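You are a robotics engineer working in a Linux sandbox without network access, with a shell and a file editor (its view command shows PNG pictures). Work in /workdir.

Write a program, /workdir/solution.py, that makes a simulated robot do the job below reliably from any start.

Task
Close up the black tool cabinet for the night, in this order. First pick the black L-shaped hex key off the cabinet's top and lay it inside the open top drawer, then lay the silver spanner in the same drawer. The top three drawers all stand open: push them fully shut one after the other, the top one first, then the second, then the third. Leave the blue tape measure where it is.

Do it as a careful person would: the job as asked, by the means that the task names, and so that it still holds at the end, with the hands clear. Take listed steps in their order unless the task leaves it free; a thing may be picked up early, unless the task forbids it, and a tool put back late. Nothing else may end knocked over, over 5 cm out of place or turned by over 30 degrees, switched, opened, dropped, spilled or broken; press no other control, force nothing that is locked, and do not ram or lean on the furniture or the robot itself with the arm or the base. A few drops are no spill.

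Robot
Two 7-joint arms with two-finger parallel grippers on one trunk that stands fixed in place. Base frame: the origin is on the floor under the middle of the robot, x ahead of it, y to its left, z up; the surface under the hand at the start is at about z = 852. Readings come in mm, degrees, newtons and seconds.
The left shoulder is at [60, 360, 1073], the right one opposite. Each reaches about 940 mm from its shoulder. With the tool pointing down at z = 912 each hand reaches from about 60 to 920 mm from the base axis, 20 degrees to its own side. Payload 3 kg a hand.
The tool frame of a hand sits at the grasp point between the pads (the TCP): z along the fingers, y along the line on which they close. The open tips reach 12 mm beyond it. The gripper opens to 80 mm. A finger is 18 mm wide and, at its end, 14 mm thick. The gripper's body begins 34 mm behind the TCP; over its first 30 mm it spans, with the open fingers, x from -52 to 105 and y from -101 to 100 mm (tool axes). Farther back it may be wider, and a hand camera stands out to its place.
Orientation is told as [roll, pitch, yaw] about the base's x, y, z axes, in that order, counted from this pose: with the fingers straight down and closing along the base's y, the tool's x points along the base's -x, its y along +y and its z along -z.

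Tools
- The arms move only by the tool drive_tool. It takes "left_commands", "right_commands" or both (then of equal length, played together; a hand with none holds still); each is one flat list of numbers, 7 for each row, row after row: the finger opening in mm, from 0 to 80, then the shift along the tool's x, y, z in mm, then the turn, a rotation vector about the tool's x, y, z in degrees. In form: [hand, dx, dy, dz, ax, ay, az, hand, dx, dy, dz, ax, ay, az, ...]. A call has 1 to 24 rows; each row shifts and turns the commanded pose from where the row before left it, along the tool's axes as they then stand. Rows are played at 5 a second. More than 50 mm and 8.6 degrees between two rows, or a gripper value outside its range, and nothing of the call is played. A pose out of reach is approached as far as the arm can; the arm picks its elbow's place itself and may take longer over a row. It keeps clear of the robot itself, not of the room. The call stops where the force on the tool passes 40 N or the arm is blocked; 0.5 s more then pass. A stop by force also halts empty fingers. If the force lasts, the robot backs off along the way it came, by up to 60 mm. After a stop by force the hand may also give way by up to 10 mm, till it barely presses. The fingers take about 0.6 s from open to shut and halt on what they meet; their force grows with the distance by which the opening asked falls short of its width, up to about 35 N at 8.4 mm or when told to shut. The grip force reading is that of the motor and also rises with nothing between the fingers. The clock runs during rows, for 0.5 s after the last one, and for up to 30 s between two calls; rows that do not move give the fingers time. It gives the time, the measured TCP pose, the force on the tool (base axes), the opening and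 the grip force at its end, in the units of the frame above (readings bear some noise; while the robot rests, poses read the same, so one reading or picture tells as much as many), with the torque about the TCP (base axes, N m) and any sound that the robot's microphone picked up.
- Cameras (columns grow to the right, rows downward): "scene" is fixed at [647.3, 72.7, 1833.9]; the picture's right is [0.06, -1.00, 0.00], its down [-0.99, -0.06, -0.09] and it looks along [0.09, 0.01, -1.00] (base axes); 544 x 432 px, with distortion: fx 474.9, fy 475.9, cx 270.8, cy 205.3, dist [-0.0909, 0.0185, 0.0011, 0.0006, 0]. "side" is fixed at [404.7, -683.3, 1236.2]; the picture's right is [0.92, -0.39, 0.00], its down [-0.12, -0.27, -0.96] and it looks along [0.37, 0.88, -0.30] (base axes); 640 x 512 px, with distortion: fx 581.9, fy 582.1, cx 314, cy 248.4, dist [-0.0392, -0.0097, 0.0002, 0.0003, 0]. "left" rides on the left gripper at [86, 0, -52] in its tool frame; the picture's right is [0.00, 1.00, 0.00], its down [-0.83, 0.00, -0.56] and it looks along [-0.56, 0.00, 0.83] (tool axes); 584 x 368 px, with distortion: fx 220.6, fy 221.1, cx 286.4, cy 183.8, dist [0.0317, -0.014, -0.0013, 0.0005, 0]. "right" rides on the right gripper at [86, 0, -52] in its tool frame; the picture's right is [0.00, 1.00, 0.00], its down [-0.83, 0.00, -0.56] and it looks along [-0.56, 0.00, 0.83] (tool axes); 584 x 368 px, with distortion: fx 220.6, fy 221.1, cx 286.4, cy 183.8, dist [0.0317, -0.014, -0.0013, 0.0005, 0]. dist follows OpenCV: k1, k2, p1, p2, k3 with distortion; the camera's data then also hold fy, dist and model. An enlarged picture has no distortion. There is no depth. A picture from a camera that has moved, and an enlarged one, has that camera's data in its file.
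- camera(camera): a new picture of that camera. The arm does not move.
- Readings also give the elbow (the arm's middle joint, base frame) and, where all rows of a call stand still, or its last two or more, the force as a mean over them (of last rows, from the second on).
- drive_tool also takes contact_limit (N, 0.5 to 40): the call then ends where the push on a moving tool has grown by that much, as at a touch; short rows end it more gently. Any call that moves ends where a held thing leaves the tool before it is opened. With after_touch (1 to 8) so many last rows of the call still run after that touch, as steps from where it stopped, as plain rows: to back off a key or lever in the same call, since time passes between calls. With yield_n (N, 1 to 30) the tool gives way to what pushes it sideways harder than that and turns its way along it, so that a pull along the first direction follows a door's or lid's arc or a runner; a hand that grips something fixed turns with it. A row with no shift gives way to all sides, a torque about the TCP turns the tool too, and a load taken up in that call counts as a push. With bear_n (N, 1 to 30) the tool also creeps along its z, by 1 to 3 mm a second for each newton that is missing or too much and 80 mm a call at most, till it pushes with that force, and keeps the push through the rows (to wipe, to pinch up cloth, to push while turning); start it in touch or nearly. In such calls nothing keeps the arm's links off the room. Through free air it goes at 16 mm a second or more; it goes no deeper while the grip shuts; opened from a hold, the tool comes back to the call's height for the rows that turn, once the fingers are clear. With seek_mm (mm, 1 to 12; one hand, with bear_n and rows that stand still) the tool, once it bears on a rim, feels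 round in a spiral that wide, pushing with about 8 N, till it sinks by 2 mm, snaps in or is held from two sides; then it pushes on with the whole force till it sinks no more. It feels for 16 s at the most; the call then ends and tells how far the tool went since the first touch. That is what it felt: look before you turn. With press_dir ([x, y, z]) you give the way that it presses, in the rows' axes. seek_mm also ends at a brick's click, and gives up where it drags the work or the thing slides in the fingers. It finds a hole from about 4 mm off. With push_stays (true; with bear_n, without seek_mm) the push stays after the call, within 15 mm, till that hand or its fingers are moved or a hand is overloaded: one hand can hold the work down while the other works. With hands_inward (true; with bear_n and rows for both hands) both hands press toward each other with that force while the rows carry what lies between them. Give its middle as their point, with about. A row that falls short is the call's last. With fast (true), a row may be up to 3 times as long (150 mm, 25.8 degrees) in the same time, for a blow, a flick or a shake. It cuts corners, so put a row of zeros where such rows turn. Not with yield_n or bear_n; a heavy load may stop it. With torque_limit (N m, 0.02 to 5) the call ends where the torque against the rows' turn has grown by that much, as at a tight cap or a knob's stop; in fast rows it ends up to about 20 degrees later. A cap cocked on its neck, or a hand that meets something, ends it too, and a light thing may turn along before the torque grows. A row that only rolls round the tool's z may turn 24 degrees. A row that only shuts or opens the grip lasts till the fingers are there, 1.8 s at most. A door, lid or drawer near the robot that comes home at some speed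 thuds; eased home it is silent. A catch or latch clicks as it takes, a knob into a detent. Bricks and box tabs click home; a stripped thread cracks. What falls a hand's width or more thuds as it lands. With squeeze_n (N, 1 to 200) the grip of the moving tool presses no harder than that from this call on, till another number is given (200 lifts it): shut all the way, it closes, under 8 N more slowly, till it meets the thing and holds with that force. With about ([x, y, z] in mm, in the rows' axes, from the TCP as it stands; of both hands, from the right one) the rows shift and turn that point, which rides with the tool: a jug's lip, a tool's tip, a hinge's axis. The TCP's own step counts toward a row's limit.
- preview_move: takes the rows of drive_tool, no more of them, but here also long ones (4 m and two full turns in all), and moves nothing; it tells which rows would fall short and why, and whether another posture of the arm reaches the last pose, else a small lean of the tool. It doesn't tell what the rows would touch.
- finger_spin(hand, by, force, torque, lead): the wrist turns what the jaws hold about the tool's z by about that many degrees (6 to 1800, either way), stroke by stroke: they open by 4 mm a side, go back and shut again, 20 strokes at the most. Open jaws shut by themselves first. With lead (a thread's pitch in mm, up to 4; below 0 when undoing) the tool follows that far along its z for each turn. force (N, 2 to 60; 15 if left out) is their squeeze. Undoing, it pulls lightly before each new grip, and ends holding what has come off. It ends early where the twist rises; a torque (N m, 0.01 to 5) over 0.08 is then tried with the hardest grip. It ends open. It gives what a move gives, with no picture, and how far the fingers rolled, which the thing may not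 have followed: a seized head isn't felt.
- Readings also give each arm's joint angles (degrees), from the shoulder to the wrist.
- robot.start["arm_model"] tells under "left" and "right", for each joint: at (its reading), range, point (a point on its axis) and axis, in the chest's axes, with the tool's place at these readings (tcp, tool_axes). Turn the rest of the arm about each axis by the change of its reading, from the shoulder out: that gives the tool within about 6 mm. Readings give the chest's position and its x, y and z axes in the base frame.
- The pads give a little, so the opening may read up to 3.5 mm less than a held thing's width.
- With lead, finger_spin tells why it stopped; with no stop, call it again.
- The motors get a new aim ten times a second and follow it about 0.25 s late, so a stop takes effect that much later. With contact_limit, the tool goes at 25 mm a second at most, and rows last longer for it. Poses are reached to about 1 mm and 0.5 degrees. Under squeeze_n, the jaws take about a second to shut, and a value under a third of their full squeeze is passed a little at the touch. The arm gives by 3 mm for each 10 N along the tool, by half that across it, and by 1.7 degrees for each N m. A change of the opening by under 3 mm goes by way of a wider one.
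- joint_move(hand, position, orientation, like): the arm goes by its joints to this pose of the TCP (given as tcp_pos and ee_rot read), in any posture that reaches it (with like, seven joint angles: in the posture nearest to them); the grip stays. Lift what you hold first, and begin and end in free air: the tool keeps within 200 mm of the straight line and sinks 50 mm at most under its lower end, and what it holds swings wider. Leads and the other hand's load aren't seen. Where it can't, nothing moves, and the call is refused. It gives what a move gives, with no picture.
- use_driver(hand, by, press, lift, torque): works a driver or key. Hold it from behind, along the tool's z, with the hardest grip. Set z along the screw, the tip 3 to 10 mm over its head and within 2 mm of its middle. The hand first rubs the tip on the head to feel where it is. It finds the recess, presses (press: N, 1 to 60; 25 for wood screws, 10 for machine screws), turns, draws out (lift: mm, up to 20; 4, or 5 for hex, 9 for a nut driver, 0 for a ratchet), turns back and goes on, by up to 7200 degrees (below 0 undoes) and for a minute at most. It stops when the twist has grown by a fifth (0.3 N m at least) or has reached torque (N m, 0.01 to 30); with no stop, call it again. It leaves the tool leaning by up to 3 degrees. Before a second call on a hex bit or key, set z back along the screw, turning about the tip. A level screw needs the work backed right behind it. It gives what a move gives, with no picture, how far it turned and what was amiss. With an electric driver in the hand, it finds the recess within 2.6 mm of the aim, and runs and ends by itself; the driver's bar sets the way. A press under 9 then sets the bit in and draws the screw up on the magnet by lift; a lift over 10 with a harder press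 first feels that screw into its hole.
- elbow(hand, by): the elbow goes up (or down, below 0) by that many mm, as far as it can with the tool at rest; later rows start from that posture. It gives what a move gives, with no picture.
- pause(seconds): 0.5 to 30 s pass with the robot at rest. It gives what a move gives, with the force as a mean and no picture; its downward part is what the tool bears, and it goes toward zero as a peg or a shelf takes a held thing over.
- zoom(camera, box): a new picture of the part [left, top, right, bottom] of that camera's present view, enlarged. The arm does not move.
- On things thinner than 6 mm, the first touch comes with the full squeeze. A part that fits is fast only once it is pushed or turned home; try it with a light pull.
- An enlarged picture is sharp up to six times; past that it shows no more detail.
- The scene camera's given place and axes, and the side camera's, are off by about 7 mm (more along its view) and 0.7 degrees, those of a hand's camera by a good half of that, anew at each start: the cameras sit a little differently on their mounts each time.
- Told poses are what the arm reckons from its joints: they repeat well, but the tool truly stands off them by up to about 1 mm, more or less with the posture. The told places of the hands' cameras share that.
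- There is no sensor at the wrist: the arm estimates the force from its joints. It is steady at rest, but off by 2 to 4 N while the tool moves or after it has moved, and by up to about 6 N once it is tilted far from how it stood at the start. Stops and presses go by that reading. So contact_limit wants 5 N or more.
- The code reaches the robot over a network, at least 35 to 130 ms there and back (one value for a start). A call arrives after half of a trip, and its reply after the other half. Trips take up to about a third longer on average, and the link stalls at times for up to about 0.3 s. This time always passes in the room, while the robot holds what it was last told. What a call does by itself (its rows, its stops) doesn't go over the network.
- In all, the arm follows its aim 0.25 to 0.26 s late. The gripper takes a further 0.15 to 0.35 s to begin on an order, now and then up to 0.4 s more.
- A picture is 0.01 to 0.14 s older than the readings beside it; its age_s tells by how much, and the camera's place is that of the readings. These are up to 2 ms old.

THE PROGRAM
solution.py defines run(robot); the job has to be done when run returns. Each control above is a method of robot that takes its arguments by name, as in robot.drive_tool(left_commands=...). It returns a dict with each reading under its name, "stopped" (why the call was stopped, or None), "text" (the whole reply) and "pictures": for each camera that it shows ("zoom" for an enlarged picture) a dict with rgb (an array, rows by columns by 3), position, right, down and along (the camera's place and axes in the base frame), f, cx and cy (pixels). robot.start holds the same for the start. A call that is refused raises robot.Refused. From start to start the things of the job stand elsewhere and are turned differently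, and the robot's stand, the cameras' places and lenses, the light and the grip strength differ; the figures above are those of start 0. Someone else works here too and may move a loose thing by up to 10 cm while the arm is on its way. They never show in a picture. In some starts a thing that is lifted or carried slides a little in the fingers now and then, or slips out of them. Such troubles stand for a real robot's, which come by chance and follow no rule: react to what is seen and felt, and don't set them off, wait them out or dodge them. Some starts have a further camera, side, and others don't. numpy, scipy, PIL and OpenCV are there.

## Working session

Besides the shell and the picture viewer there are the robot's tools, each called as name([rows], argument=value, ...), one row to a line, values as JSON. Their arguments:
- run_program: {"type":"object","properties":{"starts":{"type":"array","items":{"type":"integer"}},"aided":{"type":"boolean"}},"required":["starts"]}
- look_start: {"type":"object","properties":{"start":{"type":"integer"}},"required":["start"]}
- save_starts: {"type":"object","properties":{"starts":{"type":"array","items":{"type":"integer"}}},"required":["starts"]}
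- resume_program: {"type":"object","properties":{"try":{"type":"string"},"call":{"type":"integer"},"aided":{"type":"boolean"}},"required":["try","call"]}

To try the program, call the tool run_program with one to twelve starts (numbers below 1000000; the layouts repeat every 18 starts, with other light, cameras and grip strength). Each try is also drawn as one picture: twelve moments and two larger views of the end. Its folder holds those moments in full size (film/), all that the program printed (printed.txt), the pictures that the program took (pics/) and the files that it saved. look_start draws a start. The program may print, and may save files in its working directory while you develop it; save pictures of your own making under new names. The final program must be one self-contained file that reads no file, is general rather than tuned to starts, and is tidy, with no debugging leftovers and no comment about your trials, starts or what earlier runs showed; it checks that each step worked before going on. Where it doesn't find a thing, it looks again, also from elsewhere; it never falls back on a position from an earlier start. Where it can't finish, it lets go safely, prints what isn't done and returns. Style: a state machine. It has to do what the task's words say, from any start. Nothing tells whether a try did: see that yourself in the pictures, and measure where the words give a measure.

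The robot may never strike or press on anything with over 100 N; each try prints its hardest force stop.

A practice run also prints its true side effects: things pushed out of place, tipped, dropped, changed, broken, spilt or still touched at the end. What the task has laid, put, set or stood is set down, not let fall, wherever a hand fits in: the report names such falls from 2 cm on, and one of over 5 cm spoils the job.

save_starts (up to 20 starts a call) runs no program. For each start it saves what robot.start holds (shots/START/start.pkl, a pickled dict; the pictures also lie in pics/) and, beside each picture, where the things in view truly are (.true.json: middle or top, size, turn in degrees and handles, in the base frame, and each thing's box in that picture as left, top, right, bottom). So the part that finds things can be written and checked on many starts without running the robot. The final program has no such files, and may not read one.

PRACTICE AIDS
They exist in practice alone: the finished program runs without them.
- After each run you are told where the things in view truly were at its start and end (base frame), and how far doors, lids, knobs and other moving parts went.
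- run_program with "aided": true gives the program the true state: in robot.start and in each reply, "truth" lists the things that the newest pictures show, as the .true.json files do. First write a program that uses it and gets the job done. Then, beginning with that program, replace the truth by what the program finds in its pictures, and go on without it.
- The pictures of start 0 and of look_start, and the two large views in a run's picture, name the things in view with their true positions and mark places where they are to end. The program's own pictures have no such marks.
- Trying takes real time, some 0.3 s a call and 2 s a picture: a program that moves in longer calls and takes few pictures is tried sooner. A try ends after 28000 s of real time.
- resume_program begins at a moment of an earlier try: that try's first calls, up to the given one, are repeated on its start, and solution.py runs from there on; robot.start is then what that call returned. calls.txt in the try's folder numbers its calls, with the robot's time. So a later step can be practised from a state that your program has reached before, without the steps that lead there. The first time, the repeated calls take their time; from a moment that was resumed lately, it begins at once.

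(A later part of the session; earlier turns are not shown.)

```bash
cd /workdir/dev; cat src/00_head.py src/10_geom.py src/20_plan.py
```

```text
"""Lay the hex key and the spanner in the tool cabinet's top drawer, then shut three drawers.

Lengths are in mm and angles in degrees. Plans are made in the cabinet's frame: a runs from the
middle of its face into it, b to the left, z up from the floor. A hand pose is (a, b, z, yaw, pitch):
the fingers always close along a level line, and with a positive pitch the hand's camera is uppermost.
"""
import copy
import itertools
import math
from collections import Counter
from dataclasses import dataclass, field, replace
from enum import Enum, auto
from functools import partial

import cv2
import numpy as np
from scipy.optimize import minimize
from scipy.spatial.transform import Rotation

# ---------------------------------------------------------------- the robot and the things

HANDS = ("left", "right")
SIDE = {"left": 1.0, "right": -1.0}
WRIST_BACK, WRIST_OUT = 207.0, 88.0      # the wrist centre, behind the TCP and off the tool's axis
UPPER_ARM, FOREARM, ELBOW_KINKS = 326.6, 392.8, (14.6, 12.1)
STRETCH = (300.0, 711.0)                 # usable distances from the shoulder to the wrist centre
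TWIST = (-190.0, 100.0)                  # usable angles of the last joint
TOOL_DOWN = np.diag([-1.0, 1.0, -1.0])

DEPTH, HALF_WIDTH, TOP_Z, RIM_Z, RIM = 460.0, 340.0, 960.0, 972.0, 10.0
FLOOR_Z, WALL_Z, PANEL_Z, HANDLE_Z = 852.0, 909.0, 930.0, 924.0    # of the top drawer
HALF_DRAWER, HALF_PANEL, HALF_HANDLE = 303.0, 318.0, 295.0
PANEL, HANDLE, HANDLE_ROOT, LIP, DRAWER_STEP = 21.0, 32.5, 3.0, 24.0, 93.5
RUNNER = 360.0                           # how far a drawer may be drawn out
DRAWERS = ("top", "second", "third")
TRAVEL_Z = 1110.0


@dataclass(frozen=True)
class Shape:
    """A loose thing: rectangles (x0, x1, y0, y1) in its own frame, and where the fingers can get at it."""
    name: str
    parts: tuple
    height: float
    balance: tuple = (0.0, 0.0)
    holds: tuple = ()                    # (x, y, direction of the bar, its width)


KEY = Shape("hex key", ((-4.5, 104.5, -4.5, 4.5), (-4.5, 4.5, 4.5, 40.5)), 9.0, (37.0, 6.0),
            tuple((x, 0.0, 0.0, 9.0) for x in (4, 24, 34, 44, 56, 68, 80, 94))
            + ((0.0, 26.0, 90.0, 9.0), (0.0, 32.0, 90.0, 9.0)))
SPANNER = Shape("spanner", ((-65.0, 58.0, -7.0, 7.0), (58.0, 87.0, -15.0, 15.0), (-87.0, -65.0, -11.0, 11.0)),
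                9.0, (2.0, 0.0), tuple((x, 0.0, 0.0, 13.0) for x in (-68, -52, -39, -26, -13, 0, 13, 26, 42, 64)))
TAPE = Shape("tape measure", ((-37.0, 37.0, -18.0, 18.0),), 67.0)


def turn(points, angle):
    """Turn points about the vertical; they may have two or more coordinates."""
    points = np.array(points, float)
    c, s = np.cos(np.radians(angle)), np.sin(np.radians(angle))
    x, y = points[..., 0].copy(), points[..., 1].copy()
    points[..., 0], points[..., 1] = c * x - s * y, s * x + c * y
    return points


def wrap(angle):
    return (angle + 180.0) % 360.0 - 180.0


def unit(vectors):
    return vectors / np.linalg.norm(vectors, axis=-1, keepdims=True)


def box(a0, a1, b0, b1, z0, z1):
    """A solid as (middle, half sizes, yaw)."""
    return [(a0 + a1) / 2, (b0 + b1) / 2, (z0 + z1) / 2, abs(a1 - a0) / 2, abs(b1 - b0) / 2, (z1 - z0) / 2, 0.0]


def balls(xs, ys, zs, radius):
    return [(x, y, z, radius) for x in xs for y in ys for z in zs]


def clearance(spheres, solids):
    """The least distance between spheres (x, y, z, radius) and solids; below zero they overlap."""
    spheres, solids = np.reshape(spheres, (-1, 4)), np.reshape(solids, (-1, 7))
    if not len(solids):
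        return np.inf
    offsets = np.abs(turn(spheres[:, None, :3] - solids[:, :3], -solids[:, 6])) - solids[:, 3:6]
    distance = np.linalg.norm(np.maximum(offsets, 0.0), axis=2) + np.minimum(offsets.max(axis=2), 0.0)
    return float((distance - spheres[:, 3:]).min())


@dataclass
class Thing:
    """A shape lying somewhere in the cabinet's frame."""
    shape: Shape
    at: np.ndarray
    yaw: float
    z: float = TOP_Z
    mirror: float = 1.0
    score: float = 0.0

    def spot(self, points):
        return self.at + turn(np.asarray(points, float) * (1.0, self.mirror), self.yaw)

    @property
    def middle(self):
        return self.spot(self.shape.balance)

    def moved(self, pivot, shift, angle):
        return Thing(self.shape, pivot + shift + turn(self.at - pivot, angle), self.yaw + angle, self.z, self.mirror)

    def apart(self, other):
        """How far the same thing has gone between two sightings, at the end that went farthest."""
        ends = [(x, y) for x0, x1, y0, y1 in self.shape.parts for x, y in ((x0, y0), (x1, y1))]
        return float(np.hypot(np.linalg.norm(self.spot(ends) - other.spot(ends), axis=1).max(), self.z - other.z))

    def strays(self, there, spots):
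        """By what angle the thing, which trails behind a pressed spot, fails to turn as it should on its way there."""
        angle, levers = there.yaw - self.yaw, spots - self.middle
        drags = there.middle + turn(levers, angle) - spots
        spread = np.mean([(x - self.shape.balance[0]) ** 2 for x in np.linspace(*self.shape.parts[0][:2])])
        trailing = (turn(levers, angle / 2 + 90.0) * drags).sum(axis=-1) / ((levers ** 2).sum(axis=-1) + 1.5 * spread)
        return np.abs(angle - np.degrees(trailing))

    def corners(self):
        return np.array([(*self.spot((x, y)), z) for x0, x1, y0, y1 in self.shape.parts
                         for x in (x0, x1) for y in (y0, y1) for z in (self.z, self.z + self.shape.height)])

    def solids(self):
        boxes = (box(*part, self.z, self.z + self.shape.height) for part in self.shape.parts)
        return [[*self.spot(each[:2]), *each[2:6], self.yaw] for each in boxes]

    def spheres(self):
        radius = 4.0
        points = self.spot([point for x0, x1, y0, y1 in self.shape.parts for point in itertools.product(
            np.linspace(x0 + radius, x1 - radius, int((x1 - x0) / 8) + 1),
            np.linspace(y0 + radius, y1 - radius, int((y1 - y0) / 8) + 1))])
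        return np.c_[points, np.full(len(points), self.z + self.shape.height / 2), np.full(len(points), radius)]


BODY = np.array(
    balls((-10, 10), np.linspace(-92, 92, 15), (-44,), 10.0)
    + balls((-17, 17), np.linspace(-91, 91, 11), (-62, -80, -98), 12.0)
    + balls((-47, -33), (-11, 0, 11), (-49, -62, -75), 5.5)
    + [(94, 0, -66, 20.0), (75, 0, -75, 6.0), (60, 0, -82, 6.0), (45, 0, -88, 6.0)]
    + balls((0,), (0,), (-140, -175, -210, -250), 46.0) + balls((-14, 14), (-66, 66), (-130,), 23.0))


def finger_spheres(opening):
    half = opening / 2
    return np.array([ball for side in (-1, 1) for ball in (
        balls((-7, 0, 7), side * (half + np.array([2, 7, 12])), (10, 4, -2), 2.0)
        + balls((-5, 5), (side * (half + 12),), (-9,), 5.0)
        + balls((-5, 5), (side * (half + 17),), (-18,), 5.5)
        + balls((-5, 5), (side * (half + 20),), (-28,), 6.0))])


def tool_axes(pose):
    """The tool's x, y and z as columns."""
    cy, sy = np.cos(np.radians(pose[3])), np.sin(np.radians(pose[3]))
    cp, sp = np.cos(np.radians(pose[4])), np.sin(np.radians(pose[4]))
    return np.array([[-cy * cp, -sy, -cy * sp], [-sy * cp, cy, -sy * sp], [sp, 0.0, -cp]])


def carried(spheres, pose):
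    """Spheres given in the tool's frame, where they are at a pose."""
    return np.c_[pose[:3] + spheres[:, :3] @ tool_axes(pose).T, spheres[:, 3]]


def in_hand(spheres, pose):
    return np.c_[(spheres[:, :3] - pose[:3]) @ tool_axes(pose), spheres[:, 3]]


def tip_drop(pitch):
    """How far the fingertips' lowest edge hangs under the TCP."""
    return 12.0 * np.cos(np.radians(pitch)) + 9.0 * abs(np.sin(np.radians(pitch)))


def shifted(pose, a=0.0, b=0.0, z=0.0):
    return pose + np.array([a, b, z, 0.0, 0.0])


def backed(pose, distance):
    """The pose drawn back along the fingers."""
    return shifted(pose, *(-distance * tool_axes(pose)[:, 2]))


def between(poses, step, turn_step):
    """The poses on the straight way through the given ones, the first left out."""
    way = []
    for start, end in zip(poses, poses[1:]):
        change = end - start
        count = int(max(1, np.ceil(np.linalg.norm(change[:3]) / step), np.ceil(np.hypot(*change[3:]) / turn_step)))
        way += [start + change * (i + 1) / count for i in range(count)]
    return way


@dataclass
class Cabinet:
    """Where the cabinet stands in the base frame and how far its drawers are out."""
    at: np.ndarray
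    yaw: float
    out: list = field(default_factory=lambda: [0.0, 0.0, 0.0])

    def to_base(self, points):
        return turn(points, self.yaw) + np.append(self.at, 0.0)

    def from_base(self, points):
        return turn(np.asarray(points) - np.append(self.at, 0.0), -self.yaw)

    def with_drawer(self, index, out):
        return replace(self, out=[out if i == index else each for i, each in enumerate(self.out)])

    def shows(self, points, eye):
        """Which points just over the top, or over the top drawer's floor, an eye sees against a plain ground."""
        def within(z, a0, a1, half):
            crossing = points + (eye - points) * (z - points[..., 2:]) / (eye[2] - points[..., 2:])
            a, b = crossing[..., 0], crossing[..., 1]
            return (a > a0 + 2.0) & (a < a1 - 2.0) & (np.abs(b) < half - 2.0)

        if points[..., 2].min() > TOP_Z:
            areas = (RIM, DEPTH - RIM, HALF_WIDTH - RIM), (-100.0, 0.0, HALF_DRAWER - 20.0)
            return np.any([within(TOP_Z, *area) & within(RIM_Z, *area) for area in areas], axis=0)
        return (np.all([within(z, PANEL - self.out[0], DEPTH, HALF_DRAWER - 4.0) for z in (FLOOR_Z, PANEL_Z)], axis=0)
                & np.all([within(z, -np.inf, 0.0, np.inf) for z in (PANEL_Z, RIM_Z)], axis=0))

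    def has_room_for(self, thing):
        """Whether a thing can lie as it was seen: on the top, perhaps across its front rim, or in the top drawer."""
        a, b, _ = thing.corners().T
        if thing.z == TOP_Z:
            return thing.middle[0] > -8.0 and 36.0 < a.max() < DEPTH and np.abs(b).max() < HALF_WIDTH
        return a.min() > PANEL - 10.0 - self.out[0] and np.abs(b).max() < HALF_DRAWER + 6.0

    def drawer_solids(self, index):
        out, down = self.out[index], index * DRAWER_STEP
        return [box(-out, PANEL - out, -HALF_PANEL, HALF_PANEL, PANEL_Z - DRAWER_STEP - down, PANEL_Z - down),
                box(-out - HANDLE, -out, -HALF_HANDLE, HALF_HANDLE, HANDLE_Z - LIP - down, HANDLE_Z - down),
                box(-out, 1.0, -HALF_DRAWER, HALF_DRAWER, FLOOR_Z - 8.0 - down, FLOOR_Z - down),
                *(box(-out, 1.0, side * (HALF_DRAWER - 4.0), side * HALF_DRAWER, FLOOR_Z - down, WALL_Z - down)
                  for side in (-1, 1))]

    def solids(self):
        """The cabinet, and the space behind and beside it, where other furniture stands."""
        return [box(0.0, DEPTH, -HALF_WIDTH, HALF_WIDTH, 0.0, TOP_Z),
                box(0.0, RIM, -HALF_WIDTH, HALF_WIDTH, TOP_Z - 20.0, RIM_Z + 1.0),
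                box(DEPTH - RIM, DEPTH + 500.0, -2000.0, 2000.0, 0.0, 2500.0),
                box(-HANDLE, 0.0, -HALF_HANDLE, HALF_HANDLE, 0.0, HANDLE_Z - 3 * DRAWER_STEP),
                *(box(0.0, DEPTH, side * (HALF_WIDTH - RIM), side * HALF_WIDTH, TOP_Z - 20.0, RIM_Z + 1.0)
                  for side in (-1, 1)),
                *(box(-20.0, DEPTH, side * 600.0, side * 2000.0, 0.0, 2500.0) for side in (-1, 1)),
                *(solid for index in range(3) for solid in self.drawer_solids(index))]


class Arm:
    """One arm's kinematics in the cabinet's frame: quick estimates of its reach, and its full postures."""

    def __init__(self, hand, start, cabinet):
        model, chest = start["arm_model"][hand], np.array(start["chest axes"])
        self.hand, self.side, self.ahead = hand, SIDE[hand], -cabinet.yaw
        self.home, self.limits = np.array(model["at"]), np.array(model["range"])
        self.points = cabinet.from_base(start["chest position"] + np.array([*model["point"], model["tcp"]]) @ chest)
        self.axes = unit(turn(np.array([*model["axis"], *model["tool_axes"]]) @ chest, -cabinet.yaw))
        self.shoulder = self.points[0]

    def stretch(self, pose):
        along = tool_axes(pose)[:, 2]
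        to_shoulder = self.shoulder - pose[:3] + WRIST_BACK * along
        axial = to_shoulder @ along
        return float(np.hypot(axial, np.linalg.norm(to_shoulder - axial * along) - WRIST_OUT))

    def bearing(self, pose):
        a, b, _ = backed(pose, WRIST_BACK)[:3] - self.shoulder
        return self.ahead + wrap(np.degrees(np.arctan2(b, a)) - self.ahead)

    def twist(self, pose):
        return self.side * (pose[3] - self.bearing(pose))

    def unwound(self, pose, twist=sum(TWIST) / 2):
        """The same pose with its yaw counted so that the last joint is nearest to this twist."""
        turns = np.round((twist - self.twist(pose)) / 360.0)
        return pose + np.array([0.0, 0.0, 0.0, 360.0 * self.side * turns, 0.0])

    def allows(self, pose):
        return STRETCH[0] <= self.stretch(pose) <= STRETCH[1] and TWIST[0] <= self.twist(pose) <= TWIST[1]

    def spheres(self, pose):
        """The hand without its fingers, and the wrist."""
        along = tool_axes(pose)[:, 2]
        inward = turn((-1.0, 0.0, 0.0), self.bearing(pose))
        inward = unit(inward - (inward @ along) * along)
        wrist, across = pose[:3] - WRIST_BACK * along + WRIST_OUT * inward, np.cross(along, inward)
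        return np.r_[carried(BODY, pose), [[*(wrist + offset * across), 48.0] for offset in (-45.0, 0.0, 45.0)]]

    def chain(self, joints):
        """A point and the axis of each joint, followed by the TCP and the tool's axes."""
        points, axes = self.points.copy(), self.axes.copy()
        changes = np.asarray(joints) - self.home
        turns = Rotation.from_rotvec(self.axes[:7] * changes[:, None], degrees=True).as_matrix()
        for i in range(6, -1, -1):
            points[i + 1:] = points[i] + (points[i + 1:] - points[i]) @ turns[i].T
            axes[i + 1:] = axes[i + 1:] @ turns[i].T
        return points, axes

    def links(self, joints):
        """Spheres round the upper arm, the elbow, the forearm and the wrist."""
        points, axes = self.chain(joints)
        back = axes[4] * np.sign(axes[4] @ (points[3] - points[4]))
        return np.array([[*(points[0] + share * (points[2] - points[0])), 72.0] for share in (0.0, 0.33, 0.67, 1.0)]
                        + [[*(points[3] + offset * axes[3]), 62.0] for offset in (-55.0, 55.0)]
                        + [[*(points[4] + distance * back), 62.0] for distance in (130.0, 210.0, 290.0, 370.0)]
                        + [[*(points[4] + distance * back + offset * axes[5]), 50.0]
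                           for distance in (0.0, 90.0) for offset in (-80.0, 0.0, 80.0)])

    def plain_posture(self, pose):
        """Rough joint angles for a pose, with the whole arm in one upright plane."""
        bearing, stretch, along = self.bearing(pose), min(self.stretch(pose), STRETCH[1]), tool_axes(pose)[:, 2]
< truncated lines 318-521 >
...s little of the cabinet from an eye."""
        arm, found = self.arms[hand], []
        rays = unit(Chart((80.0, 0.0), 320.0, 40.0).points(TOP_Z).reshape(-1, 1, 3) - eye)
        for aside in (0.0, 15.0, 30.0, 55.0, 80.0):
            yaw = arm.ahead + arm.side * aside
            pose = np.array([*(arm.shoulder + turn((340.0, 0.0, 130.0), yaw)), yaw, 0.0])
            spheres = np.r_[arm.links(arm.plain_posture(pose)), arm.spheres(pose)]
            hidden = (np.linalg.norm(np.cross(rays, spheres[:, :3] - eye), axis=2) < spheres[:, 3] + 12.0).any(axis=1)
            tight = max(0.0, 80.0 - self.room(hand, pose, 80.0))
            found.append((2.0 * tight + 100.0 * hidden.mean() + 0.2 * abs(aside - 30.0), pose))
        return cheapest(found)[0][1]

    def ranked(self, touches, steps, like, most):
        """The best few touches that pass all the steps; each step may add to their cost."""
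        good = []
        for touch in sorted(touches, key=lambda each: each.cost):
            bound = good[0].cost + 6.0 if good else np.inf
            if touch.cost > bound or len(good) == most:
                break
            wanted = (like is None or touch.resembles(like)) and not any(touch.repeats(other) for other in self.failed)
            if wanted and all(step(touch) and touch.cost < bound for step in steps):
                good = sorted(good + [touch], key=lambda each: each.cost)
        return good

    def fit_body(self, touch):
        arm = self.arms[touch.hand]
        if not all(arm.allows(pose) for pose in touch.approach):
            return False
        room = clearance(np.vstack([arm.spheres(pose) for pose in touch.approach]), self.solids)
        touch.cost += 1.5 * max(0.0, 14.0 - room)
        return room >= BODY_ROOM

    def fit_elbow(self, touch):
        found = self.elbow(touch.hand, touch.stations)
        if found:
            touch.swivel, touch.cost = found[0], touch.cost + found[1]
        return bool(found)

    # ------------------------------------------------------------ lifting a thing into the drawer

    def picks(self, thing, like=None, most=10):
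        """Pinches that take a thing into the drawer, best first.

        A thing that lies across the rim is taken at that height, and fingers astride the rim stay above it.
        """
        touches = []
        if thing.z == TOP_Z and thing.spot([(x, 0.0) for x, *_ in thing.shape.holds])[:, 0].min() < 2.0:
            thing = replace(thing, z=RIM_Z)
        for (x, y, direction, width), arm, flip, pitch in itertools.product(
                thing.shape.holds, self.arms.values(), (0.0, 180.0), PINCH_PITCHES):
            spot, yaw = thing.spot((x, y)), thing.yaw + direction + flip
            offset, sweep = np.linalg.norm(spot - thing.middle), np.abs(turn((1.0, 0.0), yaw)) @ (11.0, 20.0)
            astride = thing.z == RIM_Z and -sweep < spot[0] < RIM + sweep
            pose = arm.unwound(np.array([*spot, thing.z + tip_drop(pitch) + PROBE * astride, yaw, pitch]))
            if offset < 45.0 and arm.allows(pose):
                cost = (0.5 * abs(pitch) + 0.25 * offset + 0.002 * offset ** 2 + 6.0 * astride
                        + 0.25 * max(0.0, arm.stretch(pose) - 680.0) + 0.03 * abs(arm.twist(pose)))
                touches.append(Touch(arm.hand, pose, thing, cost, width))
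        return self.ranked(touches, (self.fit_body, self.fit_fingers, self.fit_carry, self.fit_elbow), like, most)

    def fit_fingers(self, touch):
        """Give a pinch the opening that leaves its fingers the most room."""
        around, best = self.standing_on(touch.thing.z), -np.inf
        near = np.r_[around, touch.thing.solids()]
        for opening in touch.width + np.array([4, 6, 8, 11, 15, 20, 26, 34]):
            fingers = [carried(finger_spheres(opening), pose) for pose in touch.approach[2:]]
            if clearance(fingers[-1], around) < 0.5:
                break
            room = min(12.0, clearance(np.vstack(fingers), near))
            if room > best:
                best, touch.opening = room, opening
        touch.cost += 0.25 * (12.0 - best) ** 2
        return best >= FINGER_ROOM and self.passable(touch.hand, touch.approach[:3], touch.opening, room=3.0)

    def fit_carry(self, touch):
        found = self.carry_way(touch.hand, touch.pose, touch.load, touch.width)
        if found:
            touch.way, touch.cost = found[0], touch.cost + found[1]
        return bool(found)

    def carry_way(self, hand, start, load, width):
        """The lowest clear way from a pose to a berth, and its cost; None if there is none."""
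        for cost, berth in itertools.islice(self.berths(hand, start, load, width), 8):
            for lift in (LIFT, 55.0, 85.0, TOP_Z - FLOOR_Z + LIFT):
                up, over = shifted(start, z=lift), shifted(berth, z=start[2] + lift - berth[2])
                for way in ([up, over], [up, np.array([*over[:3], *up[3:]]), over]):
                    if self.passable(hand, way, width, load):
                        return [*way, berth], cost + 0.1 * (lift - LIFT)
        return None

    def berths(self, hand, start, load, width):
        """Poses that lay the load on the drawer's floor, best first, each with its cost."""
        arm, pitch = self.arms[hand], start[4]
        gap, found = self.cabinet.out[0] - PANEL, []
        low = np.r_[finger_spheres(width + RELEASE), load]
        former = np.array([start[:3], *(touch.pose[:3] for touch in self.failed)])
        for yaw in np.arange(0.0, 360.0, 6.0):
            pose = np.array([0.0, 0.0, FLOOR_Z + tip_drop(pitch), yaw, pitch])
            a, _, z, radius = carried(np.r_[BODY, low], pose).T
            inner = (a + radius)[z - radius < RIM_Z + 5.0].max()
            outer = (a - radius)[z - radius < PANEL_Z + 5.0].min()
            spare = (gap - inner + outer) / 2
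            if spare < LOAD_ROOM:
                continue
            for b in np.arange(-200.0, 201.0, 40.0):
                berth = arm.unwound(shifted(pose, -inner - spare, b))
                if arm.allows(berth):
                    cost = (2.0 * max(0.0, 18.0 - spare) + 0.04 * abs(berth[3] - start[3]) + 0.015 * abs(b - start[1])
                            + 0.01 * abs(b) + 0.1 * max(0.0, abs(arm.stretch(berth) - 550.0) - 110.0)
                            + 0.3 * max(0.0, 125.0 - np.linalg.norm(former - berth[:3], axis=1).min()))
                    found.append((cost, spare, berth))
        around, laid = self.standing_on(FLOOR_Z), [solid for solid in self.loose if solid[2] < TOP_Z]
        for cost, spare, berth in cheapest(found)[:150]:
            needed = max(LOAD_ROOM, min(spare, 14.0) - 2.0)
            if (clearance(carried(low, berth), laid) > 30.0 and clearance(carried(low, berth), around) >= needed
                    and clearance(arm.spheres(berth), self.solids) >= needed):
                yield cost, berth

    # ------------------------------------------------------------ sliding a thing to where it can be lifted

    def slides(self, thing, like=None, askew=False):
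        """Presses with shut fingertips on a thing's back, which draw it to a better place, best first.

        A thing that is askew, leaning or on its edge, is drawn across its length, which lays it flat.
        """
        touches = []
        for (x, y, direction, _), arm, yaw, (pitch, tip) in itertools.product(
                thing.shape.holds, self.arms.values(), np.arange(0.0, 360.0, 15.0), PRESSES):
            spot = thing.spot((x, y))
            pose = np.array([*spot, thing.z + thing.shape.height, thing.yaw + direction + yaw, pitch])
            pose = arm.unwound(shifted(pose, *(-tool_axes(pose) @ (tip, 0.0, 12.0))))
            if arm.allows(pose):
                lengthwise = abs(np.sin(np.radians(yaw))) ** 4 if tip else 0.0
                cost = (0.3 * abs(pitch) + 0.2 * np.linalg.norm(spot - thing.middle) + 15.0 * lengthwise
                        + 0.4 * max(0.0, arm.stretch(pose) - 680.0) + 0.03 * abs(arm.twist(pose)))
                touches.append(Touch(arm.hand, pose, thing, cost))
        havens = self.havens(thing, askew)
        steps = self.fit_body, lambda touch: self.fit_slide(touch, havens), self.fit_elbow
        return self.ranked(touches, steps, like, 6) if havens else []

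    def lean_for(self, upright):
        """The least pitch at which a hand reaches a pinch."""
        return next((pitch for pitch in np.arange(0.0, 26.0, 5.0) for arm in self.arms.values() for flip in (0.0, 180.0)
                     if arm.stretch(upright + (0.0, 0.0, 0.0, flip, pitch)) < 700.0), 60.0)

    def havens(self, thing, askew):
        """Some places from which the thing could be lifted, even if it turns a little, as (cost, thing lying there)."""
        x, y, direction, _ = min(thing.shape.holds, key=lambda hold: math.dist(hold[:2], thing.shape.balance))
        around, spots = self.standing_on(thing.z), thing.spot([hold[:2] for hold in thing.shape.holds])
        tall, found = [solid for solid in self.loose if solid[2] > RIM_Z], []
        depths = np.arange(45.0, 260.0, 20.0) if thing.z == TOP_Z else -np.arange(60.0, self.cabinet.out[0] - 60, 15.0)
        for a, b, angle in itertools.product(depths, np.arange(-280.0, 281.0, 35.0), np.arange(-66.0, 67.0, 22.0)):
            there = thing.moved(thing.middle, (a, b) - thing.middle, angle)
            pinch = np.array([*there.spot((x, y)), thing.z + tip_drop(0.0), there.yaw + direction, 0.0])
            leans = [self.lean_for(pinch + (0.0, 0.0, 0.0, slip, 0.0)) for slip in (0.0, -12.0, 12.0)]
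            if leans[0] > 25.0 or clearance(there.spheres(), around) < 16.0:
                continue
            room = max(clearance(carried(BODY, pinch + (0.0, 0.0, 0.0, flip, 0.0)), around) for flip in (0.0, 180.0))
            swept = [thing.moved(thing.middle, share * (there.middle - thing.middle), share * angle).spheres()
                     for share in np.linspace(0.1, 1.0, 10)]
            tight = min(12.0, clearance(np.vstack(swept), around))
            if room > BODY_ROOM and tight > min(5.0, clearance(thing.spheres(), around)):
                ball = [*pinch[:2], thing.z + 5.0, 0.0]
                along, across = np.abs(turn(there.middle - thing.middle, -thing.yaw))
                cost = (0.6 * np.mean(leans) + 0.03 * math.dist(there.middle, thing.middle) + 0.006 * angle ** 2
                        + 0.6 * max(0.0, 55.0 - clearance(ball, around)) + max(0.0, 18.0 - room)
                        + 0.15 * max(0.0, 130.0 - clearance(ball, tall)) + 12.0 - tight
                        + askew * (max(0.0, 35.0 - across) + 0.5 * max(0.0, along - across / 2)))
                found.append((cost + 0.5 * thing.strays(there, spots).min(), cost, there))
        best = cheapest(found)[:24]
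        return list(itertools.islice(((cost, there) for _, cost, there in best if self.picks(there, most=1)), 8))

    def fit_slide(self, touch, havens):
        """Give a press its way to the best haven that it reaches, else a part of such a way."""
        arm, thing, fingers = self.arms[touch.hand], touch.thing, finger_spheres(0.0)
        around = self.standing_on(thing.z)
        if clearance(np.vstack([carried(fingers, pose) for pose in touch.approach]), around) < 3.0:
            return False
        spot = touch.pose[:2] + 12.0 * tool_axes(touch.pose)[:2, 2]
        havens = cheapest((cost + 0.5 * thing.strays(there, spot), there) for cost, there in havens)
        for share, (cost, there) in itertools.product((1.0, 0.6, 0.3), havens):
            shift, angle = share * (there.middle - thing.middle), share * (there.yaw - thing.yaw)
            end = touch.pose + (0.0, 0.0, 0.0, angle, 0.0)
            end[:2] = thing.middle + shift + turn(touch.pose[:2] - thing.middle, angle)
            above = shifted(end, z=HOVER_UP)
            way = between([touch.pose, end, above, backed(above, HOVER_BACK)], 15.0, 6.0)
            if (all(arm.allows(pose) for pose in way)
                    and all(clearance(carried(fingers, pose), around) > 3.0 for pose in way)
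                    and all(clearance(arm.spheres(pose), self.solids) > BODY_ROOM for pose in way)):
                touch.way, touch.cost = [end], touch.cost + cost + 100.0 * (1.0 - share)
                return True
        return False

    # ------------------------------------------------------------ moving a drawer

    def pushes(self, index, hand_at_work):
        """Ways to push a drawer shut with the fingertips on its handle, best first."""
        out, found = self.cabinet.out[index], []
        solids = np.array(self.cabinet.with_drawer(index, 0.0).solids() + self.loose)
        for arm, b, yaw, first, last in itertools.product(
                self.arms.values(), ALONG_HANDLE, (0.0, -12.0, 12.0), (-25.0, -35.0, -45.0), (-35.0, -45.0, -55.0)):
            push = Push(arm.hand, index, b, yaw, (first, last), out + PUSH_RUN_UP)
            start, end = push.pose(push.length), push.pose(0.0)
            if first < last or not (arm.allows(start) and arm.allows(end)):
                continue
            room = min(clearance(arm.spheres(end), solids), clearance(arm.spheres(push.pose(out)), self.solids))
            bend = min(arm.plain_posture(pose)[5] for pose in (start, end))
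            if room > BODY_ROOM + 3.0:
                push.cost = (0.03 * abs(b) + 0.3 * abs(yaw) + 0.15 * (first - last) + 0.06 * abs(arm.twist(start))
                             + 0.8 * max(0.0, 20.0 - room) + 0.3 * max(0.0, 10.0 - bend)
                             + 0.1 * max(0.0, 430.0 - arm.stretch(start), arm.stretch(end) - 660.0)
                             + 6.0 * (arm.hand != hand_at_work))
                found.append(push)
        return self.ranked(found, (self.fit_elbow,), None, 4)

    def pull(self):
        """The easiest way to draw the top drawer out further with the fingertips behind its front, or None.

        Gives (hand, poses from above to the end, swivel). The drawer stays clear of the robot and in reach for a push.
        """
        out = self.cabinet.out[0]
        columns = [(*arm.shoulder[:2], HANDLE_Z, 90.0) for arm in self.arms.values()]
        for wider in np.arange(min(out + 80.0, RUNNER), out + 24.0, -14.0):
            then = self.cabinet.with_drawer(0, wider)
            if clearance(columns, then.drawer_solids(0)) < 0.0 or not Planner(then, self.arms, []).pushes(0, None):
                continue
            ends = ((hand, np.array([PANEL + 9.0 - wider, b, PANEL_Z + 80.0, 0.0, 0.0]))
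                    for hand in HANDS for b in ALONG_HANDLE)
            for hand, end, _ in self.stands(ends):
                above = shifted(end, a=wider - out + 14.0)
                poses = [above, shifted(above, z=-88.0), shifted(end, z=-88.0)]
                clear = self.passable(hand, poses[:2], 0.0) and self.arms[hand].allows(poses[2])
                elbow = clear and self.elbow(hand, poses)
                if elbow:
                    return hand, poses, elbow[0]
        return None
```

```bash
cd /workdir/dev; cat src/30_view.py src/32_survey.py src/45_eyes.py
```

```text
# ---------------------------------------------------------------- pictures

FINGER_HULL = np.array([(x, y, z) for x in (-11.0, 11.0)
                        for y, z in ((-1, 13), (15, 13), (-1, -7), (33, -24), (40, -40), (8, -40))])
FINGER_EDGES = np.array([[(9.0, 8.9, 7.6), (9.0, 9.0, -4.3)], [(6.1, 7.7, -5.2), (-7.5, 8.0, -5.0)],
                         [(9.0, 13.7, -4.2), (9.0, 13.6, 7.7)], [(10.0, 24.5, -21.1), (10.0, 15.5, -7.8)],
                         [(-10.0, 8.9, -6.1), (-10.0, 13.8, -15.7)]])


def cut(start, end, length=40.0):
    """A straight edge in short pieces, each with its two ends."""
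    stops = np.linspace(start, end, max(1, int(np.linalg.norm(np.subtract(end, start)[:3]) / length)) + 1)
    return np.stack([stops[:-1], stops[1:]], axis=1)


class View:
    """One picture with its camera's data. The mount is that camera's error: a shift and a turn in its own axes."""

    def __init__(self, camera, picture, mount):
        self.camera, self.mount = camera, mount
        self.rgb = np.asarray(picture["rgb"], np.float32)
        self.grey = self.rgb.mean(axis=2)
        self.free = np.pad(np.ones(np.subtract(self.grey.shape, 4), np.float32), 2)
        self.position = np.array(picture["position"], float)
        self.axes = np.array([picture[name] for name in ("right", "down", "along")], float)
        self.focal = np.array([picture["f"], picture.get("fy", picture["f"])])
        self.centre = np.array([picture["cx"], picture["cy"]])
        self.lens = np.zeros(5) if picture.get("dist") is None else np.array(picture["dist"], float)
        self.fingers = np.empty((0, 2, 3))

    def project(self, points, mount=None):
        """The pixels of points in the base frame; far off the picture for those that the lens can't see."""
        mount = self.mount if mount is None else mount
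        askew = Rotation.from_rotvec(mount[3:], degrees=True).as_matrix()
        local = ((points - self.position) @ self.axes.T - mount[:3]) @ askew
        x, y = (local[..., i] / np.maximum(local[..., 2], 1e-3) for i in (0, 1))
        k1, k2, p1, p2, _ = self.lens
        r2 = np.minimum(x * x + y * y, 3.0)
        x, y = np.clip(x, -9.0, 9.0), np.clip(y, -9.0, 9.0)
        radial = 1.0 + k1 * r2 + k2 * r2 * r2 + 2.0 * (p1 * y + p2 * x) * (r2 < 3.0)
        return self.centre + self.focal * np.stack([x * radial + p2 * r2, y * radial + p1 * r2], axis=-1)

    def outline(self, points, margin):
        """A mask of the hull of some points, widened by a few pixels."""
        mask = np.zeros_like(self.free)
        points = points[(points - self.position) @ self.axes[2] > 10.0]
        if len(points):
            hull = cv2.convexHull(np.round(self.project(points)).astype(np.int32))
            cv2.fillConvexPoly(mask, hull, 1.0)
            cv2.polylines(mask, [hull], True, 1.0, 2 * margin + 1)
        return mask

    def show_fingers(self, position, axes, gap):
        """Note where the camera's own fingers are: they hide things, and when wide open their edges are landmarks."""
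        for side in (-1.0, 1.0):
            hull = (FINGER_HULL + (0.0, gap / 2, 0.0)) * (1.0, side, 1.0)
            self.free *= 1.0 - self.outline(position + hull @ axes.T, 3)
        if gap > 70.0:
            edges = np.concatenate([cut(*edge, 4.0) for edge in FINGER_EDGES + (0.0, gap / 2, 0.0)])
            self.fingers = position + np.r_[edges[:, ::-1], edges * (1.0, -1.0, 1.0)] @ axes.T

    def without(self, cabinet, things):
        """The same view with these things masked out."""
        view = copy.copy(self)
        for part in (part for thing in things for part in thing.corners().reshape(-1, 8, 3)):
            view.free = view.free * (1.0 - self.outline(cabinet.to_base(part), 3))
        return view

    def hide(self, spheres):
        """Mask out parts of the robot."""
        depths = (spheres[:, :3] - self.position) @ self.axes[2]
        slants = np.linalg.norm(spheres[:, :3] - self.position, axis=1) / np.maximum(depths, 1.0)
        for pixel, depth, slant, radius in zip(self.project(spheres[:, :3]), depths, slants, spheres[:, 3]):
            if depth > radius and slant < 2.5:
                size = int(self.focal[0] * slant * (radius + 12.0) / depth)
                cv2.circle(self.free, np.round(pixel).astype(int).tolist(), size, 0.0, -1)


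def sample(image, pixels):
    pixels = np.asarray(pixels, np.float32)
    values = cv2.remap(image, pixels.reshape(len(pixels), -1, 2), None, cv2.INTER_LINEAR)
    return values.reshape(pixels.shape[:-1] + image.shape[2:])


class Chart:
    """A square of a level plane, cut into cells; its rows are counted along the first axis."""

    def __init__(self, middle, reach, cell):
        self.middle, self.cell, self.half = np.asarray(middle, float), cell, int(reach / cell)
        steps = np.arange(-self.half, self.half + 1) * cell
        self.places = self.middle + np.stack(np.meshgrid(steps, steps, indexing="ij"), axis=-1)

    def points(self, z):
        return np.dstack([self.places, np.full(self.places.shape[:2], z)])

    def slopes(self, layer, known, blur, most):
        """A layer's gradient per mm, cut off at a given size, and zero where the layer isn't known."""
        known = (known > 0.99).astype(np.float32)
        smooth = cv2.GaussianBlur(layer * known, (0, 0), blur) / (cv2.GaussianBlur(known, (0, 0), blur) + 1e-6)
        slopes = np.dstack(np.gradient(smooth, self.cell)) * cv2.erode(known, np.ones((3, 3)))[..., None]
        return (slopes * most / np.maximum(np.linalg.norm(slopes, axis=2, keepdims=True), most)).astype(np.float32)

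    def turned(self, layer, yaw):
        """The layer with its rows counted along another direction."""
        return cv2.warpAffine(layer, cv2.getRotationMatrix2D((self.half, self.half), -yaw, 1.0), layer.shape[:2])

    def turned_slopes(self, slopes, yaw):
        along, across = cv2.split(self.turned(slopes, yaw))
        c, s = float(np.cos(np.radians(yaw))), float(np.sin(np.radians(yaw)))
        return c * along + s * across, c * across - s * along

    def mean(self, layer, x0, x1, y0, y1):
        """For each cell, the layer's mean over a rectangle placed from that cell."""
        size = [2 * round(abs(high - low) / self.cell / 2) + 1 for low, high in ((y0, y1), (x0, x1))]
        return self.offset(cv2.blur(layer, size, borderType=cv2.BORDER_CONSTANT), (x0 + x1) / 2, (y0 + y1) / 2)

    def offset(self, layer, x, y):
        """For each cell, the layer's value so far from it."""
        return cv2.warpAffine(layer, np.array([[1.0, 0.0, -y / self.cell], [0.0, 1.0, -x / self.cell]]), layer.shape)

    def peak(self, layer, yaw):
        """The highest value of a turned layer, and its place."""
        index = np.unravel_index(layer.argmax(), layer.shape)
        return float(layer[index]), self.middle + turn((np.array(index) - self.half) * self.cell, yaw)


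def search_cabinet(view):
    """The cabinet's rough place in a picture: a dark top with a drawer toward the robot. Gives (score, cabinet)."""
    chart, light = Chart((600.0, 0.0), 1150.0, 6.0), np.log(cv2.GaussianBlur(view.grey, (0, 0), 1.0) + 8.0)
    top, low = (view.project(chart.points(z)) for z in (RIM_Z, HANDLE_Z - 5.0))
    top_slopes, low_slopes = (chart.slopes(sample(light, pixels), sample(view.free, pixels), 0.9, 0.025) / 0.025
                              for pixels in (top, low))
    darkest = np.percentile(light[view.free > 0.5], 20)
    brighter = np.clip((sample(light, top) - darkest - 0.25) / 0.12, 0.0, 4.0)
    dark = ((1.0 - brighter) * sample(view.free, top)).astype(np.float32)
    best = -np.inf, Cabinet(np.array([2000.0, 0.0]), 0.0)
    for yaw in np.arange(-90.0, 91.0, 1.5):
        along, across = chart.turned_slopes(top_slopes, yaw)
        low_along, low_across = chart.turned_slopes(low_slopes, yaw)
        handle = chart.mean(-low_along, 0.0, 0.0, -HALF_HANDLE, HALF_HANDLE)
        score = (chart.mean(along, DEPTH, DEPTH, -HALF_WIDTH, HALF_WIDTH)
                 + 0.5 * chart.mean(along, RIM, RIM, -HALF_DRAWER, HALF_DRAWER)
                 + cv2.dilate(handle, np.ones((75, 1)), anchor=(0, 74))
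                 + 2.0 * chart.mean(chart.turned(dark, yaw), 10.0, DEPTH - 10.0, 10.0 - HALF_WIDTH, HALF_WIDTH - 10.0))
        for side in (-1, 1):
            score += side * (0.8 * chart.mean(across, 0.0, DEPTH, side * HALF_WIDTH, side * HALF_WIDTH)
                             + 0.3 * chart.mean(low_across, -100.0, 0.0, side * HALF_DRAWER, side * HALF_DRAWER))
            score -= 0.2 * chart.mean(along, 0.0, 0.0, side * (HALF_WIDTH - 25.0), side * HALF_WIDTH)
        value, at = chart.peak(score, yaw)
        if value > best[0] and turn(at, -yaw)[0] > 300.0:
            best = value, Cabinet(at, yaw)
    return best


def measure_opening(view, cabinet, index):
    """How far a drawer is out, from where its dark inside ends at the bright handle.

    Gives 0 if no inside shows, and None if the place is hidden.
    """
    eye, z = cabinet.from_base(view.position), HANDLE_Z + 4.0 - index * DRAWER_STEP
    overhangs = [(0.0, RIM_Z)] + [(-HANDLE, HANDLE_Z - upper * DRAWER_STEP - down)
                                  for upper in range(index) for down in (0.0, LIP)]
    covered = max(0.0, *((eye[0] - a) * (eye[2] - z) / (eye[2] - height) - eye[0] for a, height in overhangs))
    outs = np.arange(covered + 12.0, 460.0)
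    grid = np.stack(np.broadcast_arrays(-outs[:, None], np.arange(-280.0, 281.0, 5.0), z), axis=-1)
    pixels = view.project(cabinet.to_base(grid))
    seen = sample(view.free, pixels) > 0.99
    light = np.ma.median(np.ma.array(sample(view.grey, pixels) + 8.0, mask=~seen), axis=1).filled(np.nan)
    light[seen.sum(axis=1) < 15] = np.nan
    mat = view.project(cabinet.to_base(Chart((DEPTH / 2, 0.0), 200.0, 10.0).points(TOP_Z)))
    if np.median(light[:5]) > 1.7 * np.percentile(sample(view.grey, mat) + 8.0, 40):
        return 0.0
    for i in range(len(outs) - 32):
        if np.isnan(light[i:i + 9]).any():
            break
        if light[i + 8] > 1.7 * light[i]:
            return outs[i + np.nanargmax(light[i + 2:i + 31] - light[i:i + 29])] + 1.0 + HANDLE_ROOT
    return None


class Survey:
    """Fits the cabinet's place, its top drawer's opening and the cameras' mounts to the edges in the pictures."""

    SPREAD = np.array([80.0, 80.0, 6.0, 80.0, 4.0, 4.0, 9.0, 0.45, 0.45, 0.45] + [2.5, 2.5, 5.0, 0.25, 0.25, 0.25] * 2)
    MOUNTS = {"scene": slice(4, 10), "left": slice(10, 16), "right": slice(16, 22)}
    BLEED = 0.27                          # pixels by which a bright side spreads into a dark one

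    def __init__(self):
        self.state, self.guess, self.doubt, self.marks = np.zeros(22), np.zeros(22), self.SPREAD, []
        self.drawn = 0.0                  # how far the top drawer was drawn out since it was measured

    def mount(self, camera):
        return self.state[self.MOUNTS[camera]]

    def begin(self, cabinet):
        self.guess[:4] = *cabinet.at, cabinet.yaw, cabinet.out[0]
        self.state[:], self.marks = self.guess, []

    def cabinet(self):
        """The cabinet as fitted; the lower drawers, which the top one hides, are taken to be as far out."""
        return Cabinet(self.state[:2].copy(), self.state[2], [self.state[3] + self.drawn, self.state[3], self.state[3]])

    def edges(self, view, with_drawer):
        """The cabinet's edges in sight, in pieces that have their brighter side to the right.

        A point's fourth number tells whether it moves with the drawer, and its fifth whether the edge
        is plain enough to be measured; the others only help to tell the plain ones from their neighbours.
        """
        eye, out, lines = self.cabinet().from_base(view.position), self.state[3], []
        middle = np.array([DEPTH / 2, 0.0, 0.0, 0.0, 0.0])
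        for facing in (0.0, 90.0, 180.0, 270.0):
            reach, half = (HALF_WIDTH, DEPTH / 2) if facing % 180.0 else (DEPTH / 2, HALF_WIDTH)
            inside = reach - RIM - turn(eye - middle[:3], -facing)[0]
            band = view.focal[0] * (RIM_Z - TOP_Z) * inside / (inside ** 2 + (eye[2] - TOP_Z) ** 2)
            from_afar = view.camera == "scene"
            ridges = [(reach - RIM - 0.7, TOP_Z, -1.0, 1.0)] if band > 2.5 else []
            if band > 2.5 or (from_afar and band > 0.5):
                ridges.append((reach - RIM, RIM_Z - 1.0, 1.0, 0.0))
            if facing != 180.0 and inside > 0.0:
                ridges.append((reach - 0.5, RIM_Z - 1.5, 1.0, float(from_afar and band <= 2.5)))
            if facing == 180.0 and from_afar and inside < -90.0:
                ridges.append((reach - 0.5, RIM_Z - 1.5, -1.0, 1.0))
            lines += [middle + turn([(x, end * way * (half - 20.0), z, 0.0, plain) for end in (-1, 1)], facing)
                      for x, z, way, plain in ridges]
        inner = -10.0 - max(eye[0], 0.0) * (RIM_Z - WALL_Z) / (eye[2] - RIM_Z)
        if with_drawer and inner > 70.0 - out:
            lines += [[(a, side * HALF_DRAWER, WALL_Z, 0.0, 1.0) for a in (inner, 30.0 - out)[::side]]
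                      for side in (-1, 1) if side * eye[1] < HALF_DRAWER - 15.0]
        if with_drawer and inner > 10.0 - out and (view.camera == "scene" or eye[0] > PANEL - out):
            ridges = ([(HANDLE_ROOT, PANEL_Z, 1.0), (PANEL - 3.0, PANEL_Z, 0.0)] if eye[0] > PANEL - out
                      else [(HANDLE_ROOT, HANDLE_Z, 1.0)])
            lines += [[(a, b, z, 1.0, plain) for b in (290.0, -290.0)] for a, z, plain in ridges]
        return np.concatenate([cut(*line) for line in lines])

    @staticmethod
    def placed(points, state):
        """Points in the base frame; those of the fingers, which have three numbers, are so already."""
        if points.shape[-1] == 3:
            return points
        return turn(points[..., :3] - points[..., 3:4] * (state[3], 0.0, 0.0), state[2]) + (*state[:2], 0.0)

    def across(self, view, points, normals):
        """Where points lie in the picture, measured along their normals, and how that changes with the state."""
        def at(state):
            return (view.project(self.placed(points, state), state[self.MOUNTS[view.camera]]) * normals).sum(axis=1)

        here, rates = at(self.state), np.zeros((len(points), len(self.state)))
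        for i in np.r_[0:4, self.MOUNTS[view.camera]]:
            rates[:, i] = (at(self.state + 0.01 * np.eye(len(self.state))[i]) - here) / 0.01
        return here, rates

    def match(self, view, pieces, ranges):
        """Mark edges in a picture, near where the best of all changes of the state within the ranges puts them."""
        on_cabinet, ends, rows = pieces.shape[-1] > 3, self.placed(pieces, self.state), np.arange(len(pieces))
        pixels = view.project(ends[:, :1] + np.linspace(0.05, 0.95, 10)[:, None] * np.diff(ends, axis=1))
        runs = pixels[:, -1] - pixels[:, 0]
        normals, offsets = unit(np.c_[-runs[:, 1], runs[:, 0]] + 1e-9), np.arange(-80, 81) / 2
        grid = pixels[:, :, None] + offsets[:, None] * normals[:, None, None]
        profile = cv2.GaussianBlur(sample(view.grey, grid).mean(axis=1), (7, 1), 1.2) + 8.0
        in_sight = sample(view.free if on_cabinet else np.ones_like(view.free), grid).min(axis=1)
        free = cv2.erode(in_sight, np.ones((1, 9))) > 0.99
        slope = np.gradient(profile, axis=1) * free * (np.linalg.norm(runs, axis=1) > 3.0)[:, None]
        support = cv2.GaussianBlur(np.clip(slope / np.sqrt(profile), -0.2, 1.2).astype(np.float32), (13, 1), 2.0)
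        here, rates = self.across(view, pieces.mean(axis=1), normals)
        steps = (np.linspace(-reach, reach, count) for reach, count in ranges.values())
        changes = np.stack(np.meshgrid(*steps), axis=-1).reshape(-1, len(ranges))
        tried = np.clip(np.round(2.0 * changes @ rates[:, list(ranges)].T).astype(np.int16) + 80, 6, 154)
        window = tried[support[rows, tried].sum(axis=1).argmax()][:, None] + np.arange(-5, 6)
        peak = window[rows, slope[rows[:, None], window].argmax(axis=1)]
        before, top, after = (slope[rows, peak + step] for step in (-1, 0, 1))
        found = (top > 0.035 * profile[rows, peak]) & (top > before) & (top >= after) & (before > 0.0) & (after > 0.0)
        if on_cabinet:
            found &= pieces[:, 0, 4] > 0.5
        fraction = 0.25 * (before - after) / np.minimum(before - 2.0 * top + after, -1e-6)
        target = here + self.BLEED + offsets[peak] + fraction
        spread = np.hypot(0.6, (7.0 if view.camera == "scene" else 2.0) * np.linalg.norm(rates[:, :2], axis=1))
        if found.any():
            self.marks.append((view, *(each[found] for each in (pieces.mean(axis=1), normals, target, spread))))

    def solve(self):
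        """Fit the state to all marks, heeding stray ones less and less."""
        if not self.marks:
            return
        parts = zip(*((*self.across(*mark[:3]), *mark[3:]) for mark in self.marks))
        here, rates, target, spread = (np.concatenate(part) for part in parts)
        weights, prior = spread ** -2.0, (self.guess - self.state) / self.SPREAD ** 2
        for tolerance in (6.0, 3.0, 1.5, 1.0, 0.7, 0.7, 0.7):
            system = rates.T @ (weights[:, None] * rates) + np.diag(self.SPREAD ** -2.0)
            change = np.linalg.solve(system, rates.T @ (weights * (target - here)) + prior)
            weights = spread ** -2.0 / (1.0 + ((target - here - rates @ change) / (tolerance * spread)) ** 2) ** 2
        self.state += change
        self.doubt = np.sqrt(np.diag(np.linalg.inv(system)))

    def add(self, view, leeway, with_drawer=False):
        """Take in a picture in which the cabinet may be off by the leeway."""
        first, kept = self.MOUNTS[view.camera].start, len(self.marks)
        for share in (1.0, 0.2):
            del self.marks[kept:]
            if len(view.fingers):
                ranges = {i: (3.5 * share * max(self.doubt[i], 0.4), 21) for i in range(first, first + 3)}
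                self.match(view, view.fingers, ranges)
                if share == 1.0:
                    self.solve()
            count = 2 * int(np.clip(leeway * share / 3.0, 3.0, 11.0)) + 1
            ranges = {0: (leeway * share, count), 1: (leeway * share, count), 2: (0.06 * leeway * share, 7)}
            if with_drawer:
                ranges[3] = (min(leeway, 20.0) * share, 11)
            if view.camera == "scene":
                ranges[first + 2] = (20.0 * share, 5)
            self.match(view, self.edges(view, with_drawer), ranges)
            self.solve()


class Eyes:
    """Takes pictures and keeps what they showed: the cabinet's place and where the things lie."""

    def __init__(self, rig):
        self.rig, self.survey, self.things = rig, Survey(), {}
        self.scene = self.view("scene", rig.robot.start["pictures"]["scene"])

    def view(self, camera, picture):
        view = View(camera, picture, self.survey.mount(camera))
        for hand in HANDS:
            if hand == camera:
                view.show_fingers(*self.rig.frame(hand), self.rig.gap(hand))
            else:
                view.hide(self.rig.spheres(hand))
        return view

    def look(self, camera):
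        return self.view(camera, self.rig.robot.camera(camera=camera)["pictures"][camera])

    def close_up(self, a0, a1, z):
        """The scene camera's enlarged picture of a stretch of the cabinet, over its whole width."""
        corners = np.array([(a, b, z) for a in (a0, a1) for b in (-HALF_WIDTH, HALF_WIDTH)])
        pixels = np.clip(self.scene.project(self.rig.cabinet.to_base(corners)), 0.0, self.scene.grey.shape[::-1])
        low, high = pixels.min(axis=0).astype(int), pixels.max(axis=0).astype(int)
        if (high - low).min() < 40:
            return self.look("scene")
        reply = self.rig.robot.zoom(camera="scene", box=[*low.tolist(), *high.tolist()])
        return self.view("scene", reply["pictures"]["zoom"])

    def measure(self, view, leeway, with_drawer=False):
        """Refine the cabinet's place from a picture."""
        self.survey.add(view.without(self.rig.cabinet, self.things.values()), leeway, with_drawer)
        self.rig.refer_to(self.survey.cabinet())

    def note_pull(self, distance):
        """The top drawer has come out by so much more, with what lies in it."""
        self.survey.drawn += distance
        self.rig.refer_to(self.survey.cabinet())
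        for thing in self.things.values():
            if thing.z == FLOOR_Z:
                thing.at = thing.at - (distance, 0.0)

    def others(self, shape):
        return [thing for thing in self.things.values() if thing.shape is not shape]

    def has_left(self, hand, thing):
        view = self.look(hand).without(self.rig.cabinet, self.others(thing.shape))
        return STENCILS[thing.shape].has_left(view, self.rig.cabinet, thing)

    def scan_change(self, wanted, z, middle):
        """Search a surface for a fallen thing by what has changed there since the start; tells whether it is there."""
        cabinet, drawn = self.rig.cabinet, self.survey.drawn if z == FLOOR_Z else 0.0
        view = self.look("scene").without(cabinet, self.others(wanted))
        thing = STENCILS[wanted].find_new(self.scene, view, cabinet, z, middle, drawn)
        if thing:
            self.things[wanted] = thing
        return bool(thing)

    def scan(self, view, wanted, z, middle, reach):
        """Search a surface round a place for a thing, and note any others that show; tells whether it is there."""
        cabinet = self.rig.cabinet
        if z == TOP_Z:
            tape, old = find_tape(view, cabinet), self.things.get(TAPE)
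            if tape and tape.score > (1.3 if old else 1.0) and (not old or np.linalg.norm(tape.at - old.at) > 30.0):
                self.things[TAPE] = tape
        found = False
        for shape in (SPANNER, KEY):
            old = self.things.get(shape)
            if shape is wanted or not old or old.z == z:
                brighter = [thing for thing in self.others(shape) if thing.shape is not KEY]
                thing = STENCILS[shape].find(view.without(cabinet, brighter), cabinet, z, middle, reach)
                if thing and thing.score > (1.0 if shape is wanted else 1.6):
                    self.things[shape], found = thing, found or shape is wanted
        return found
```

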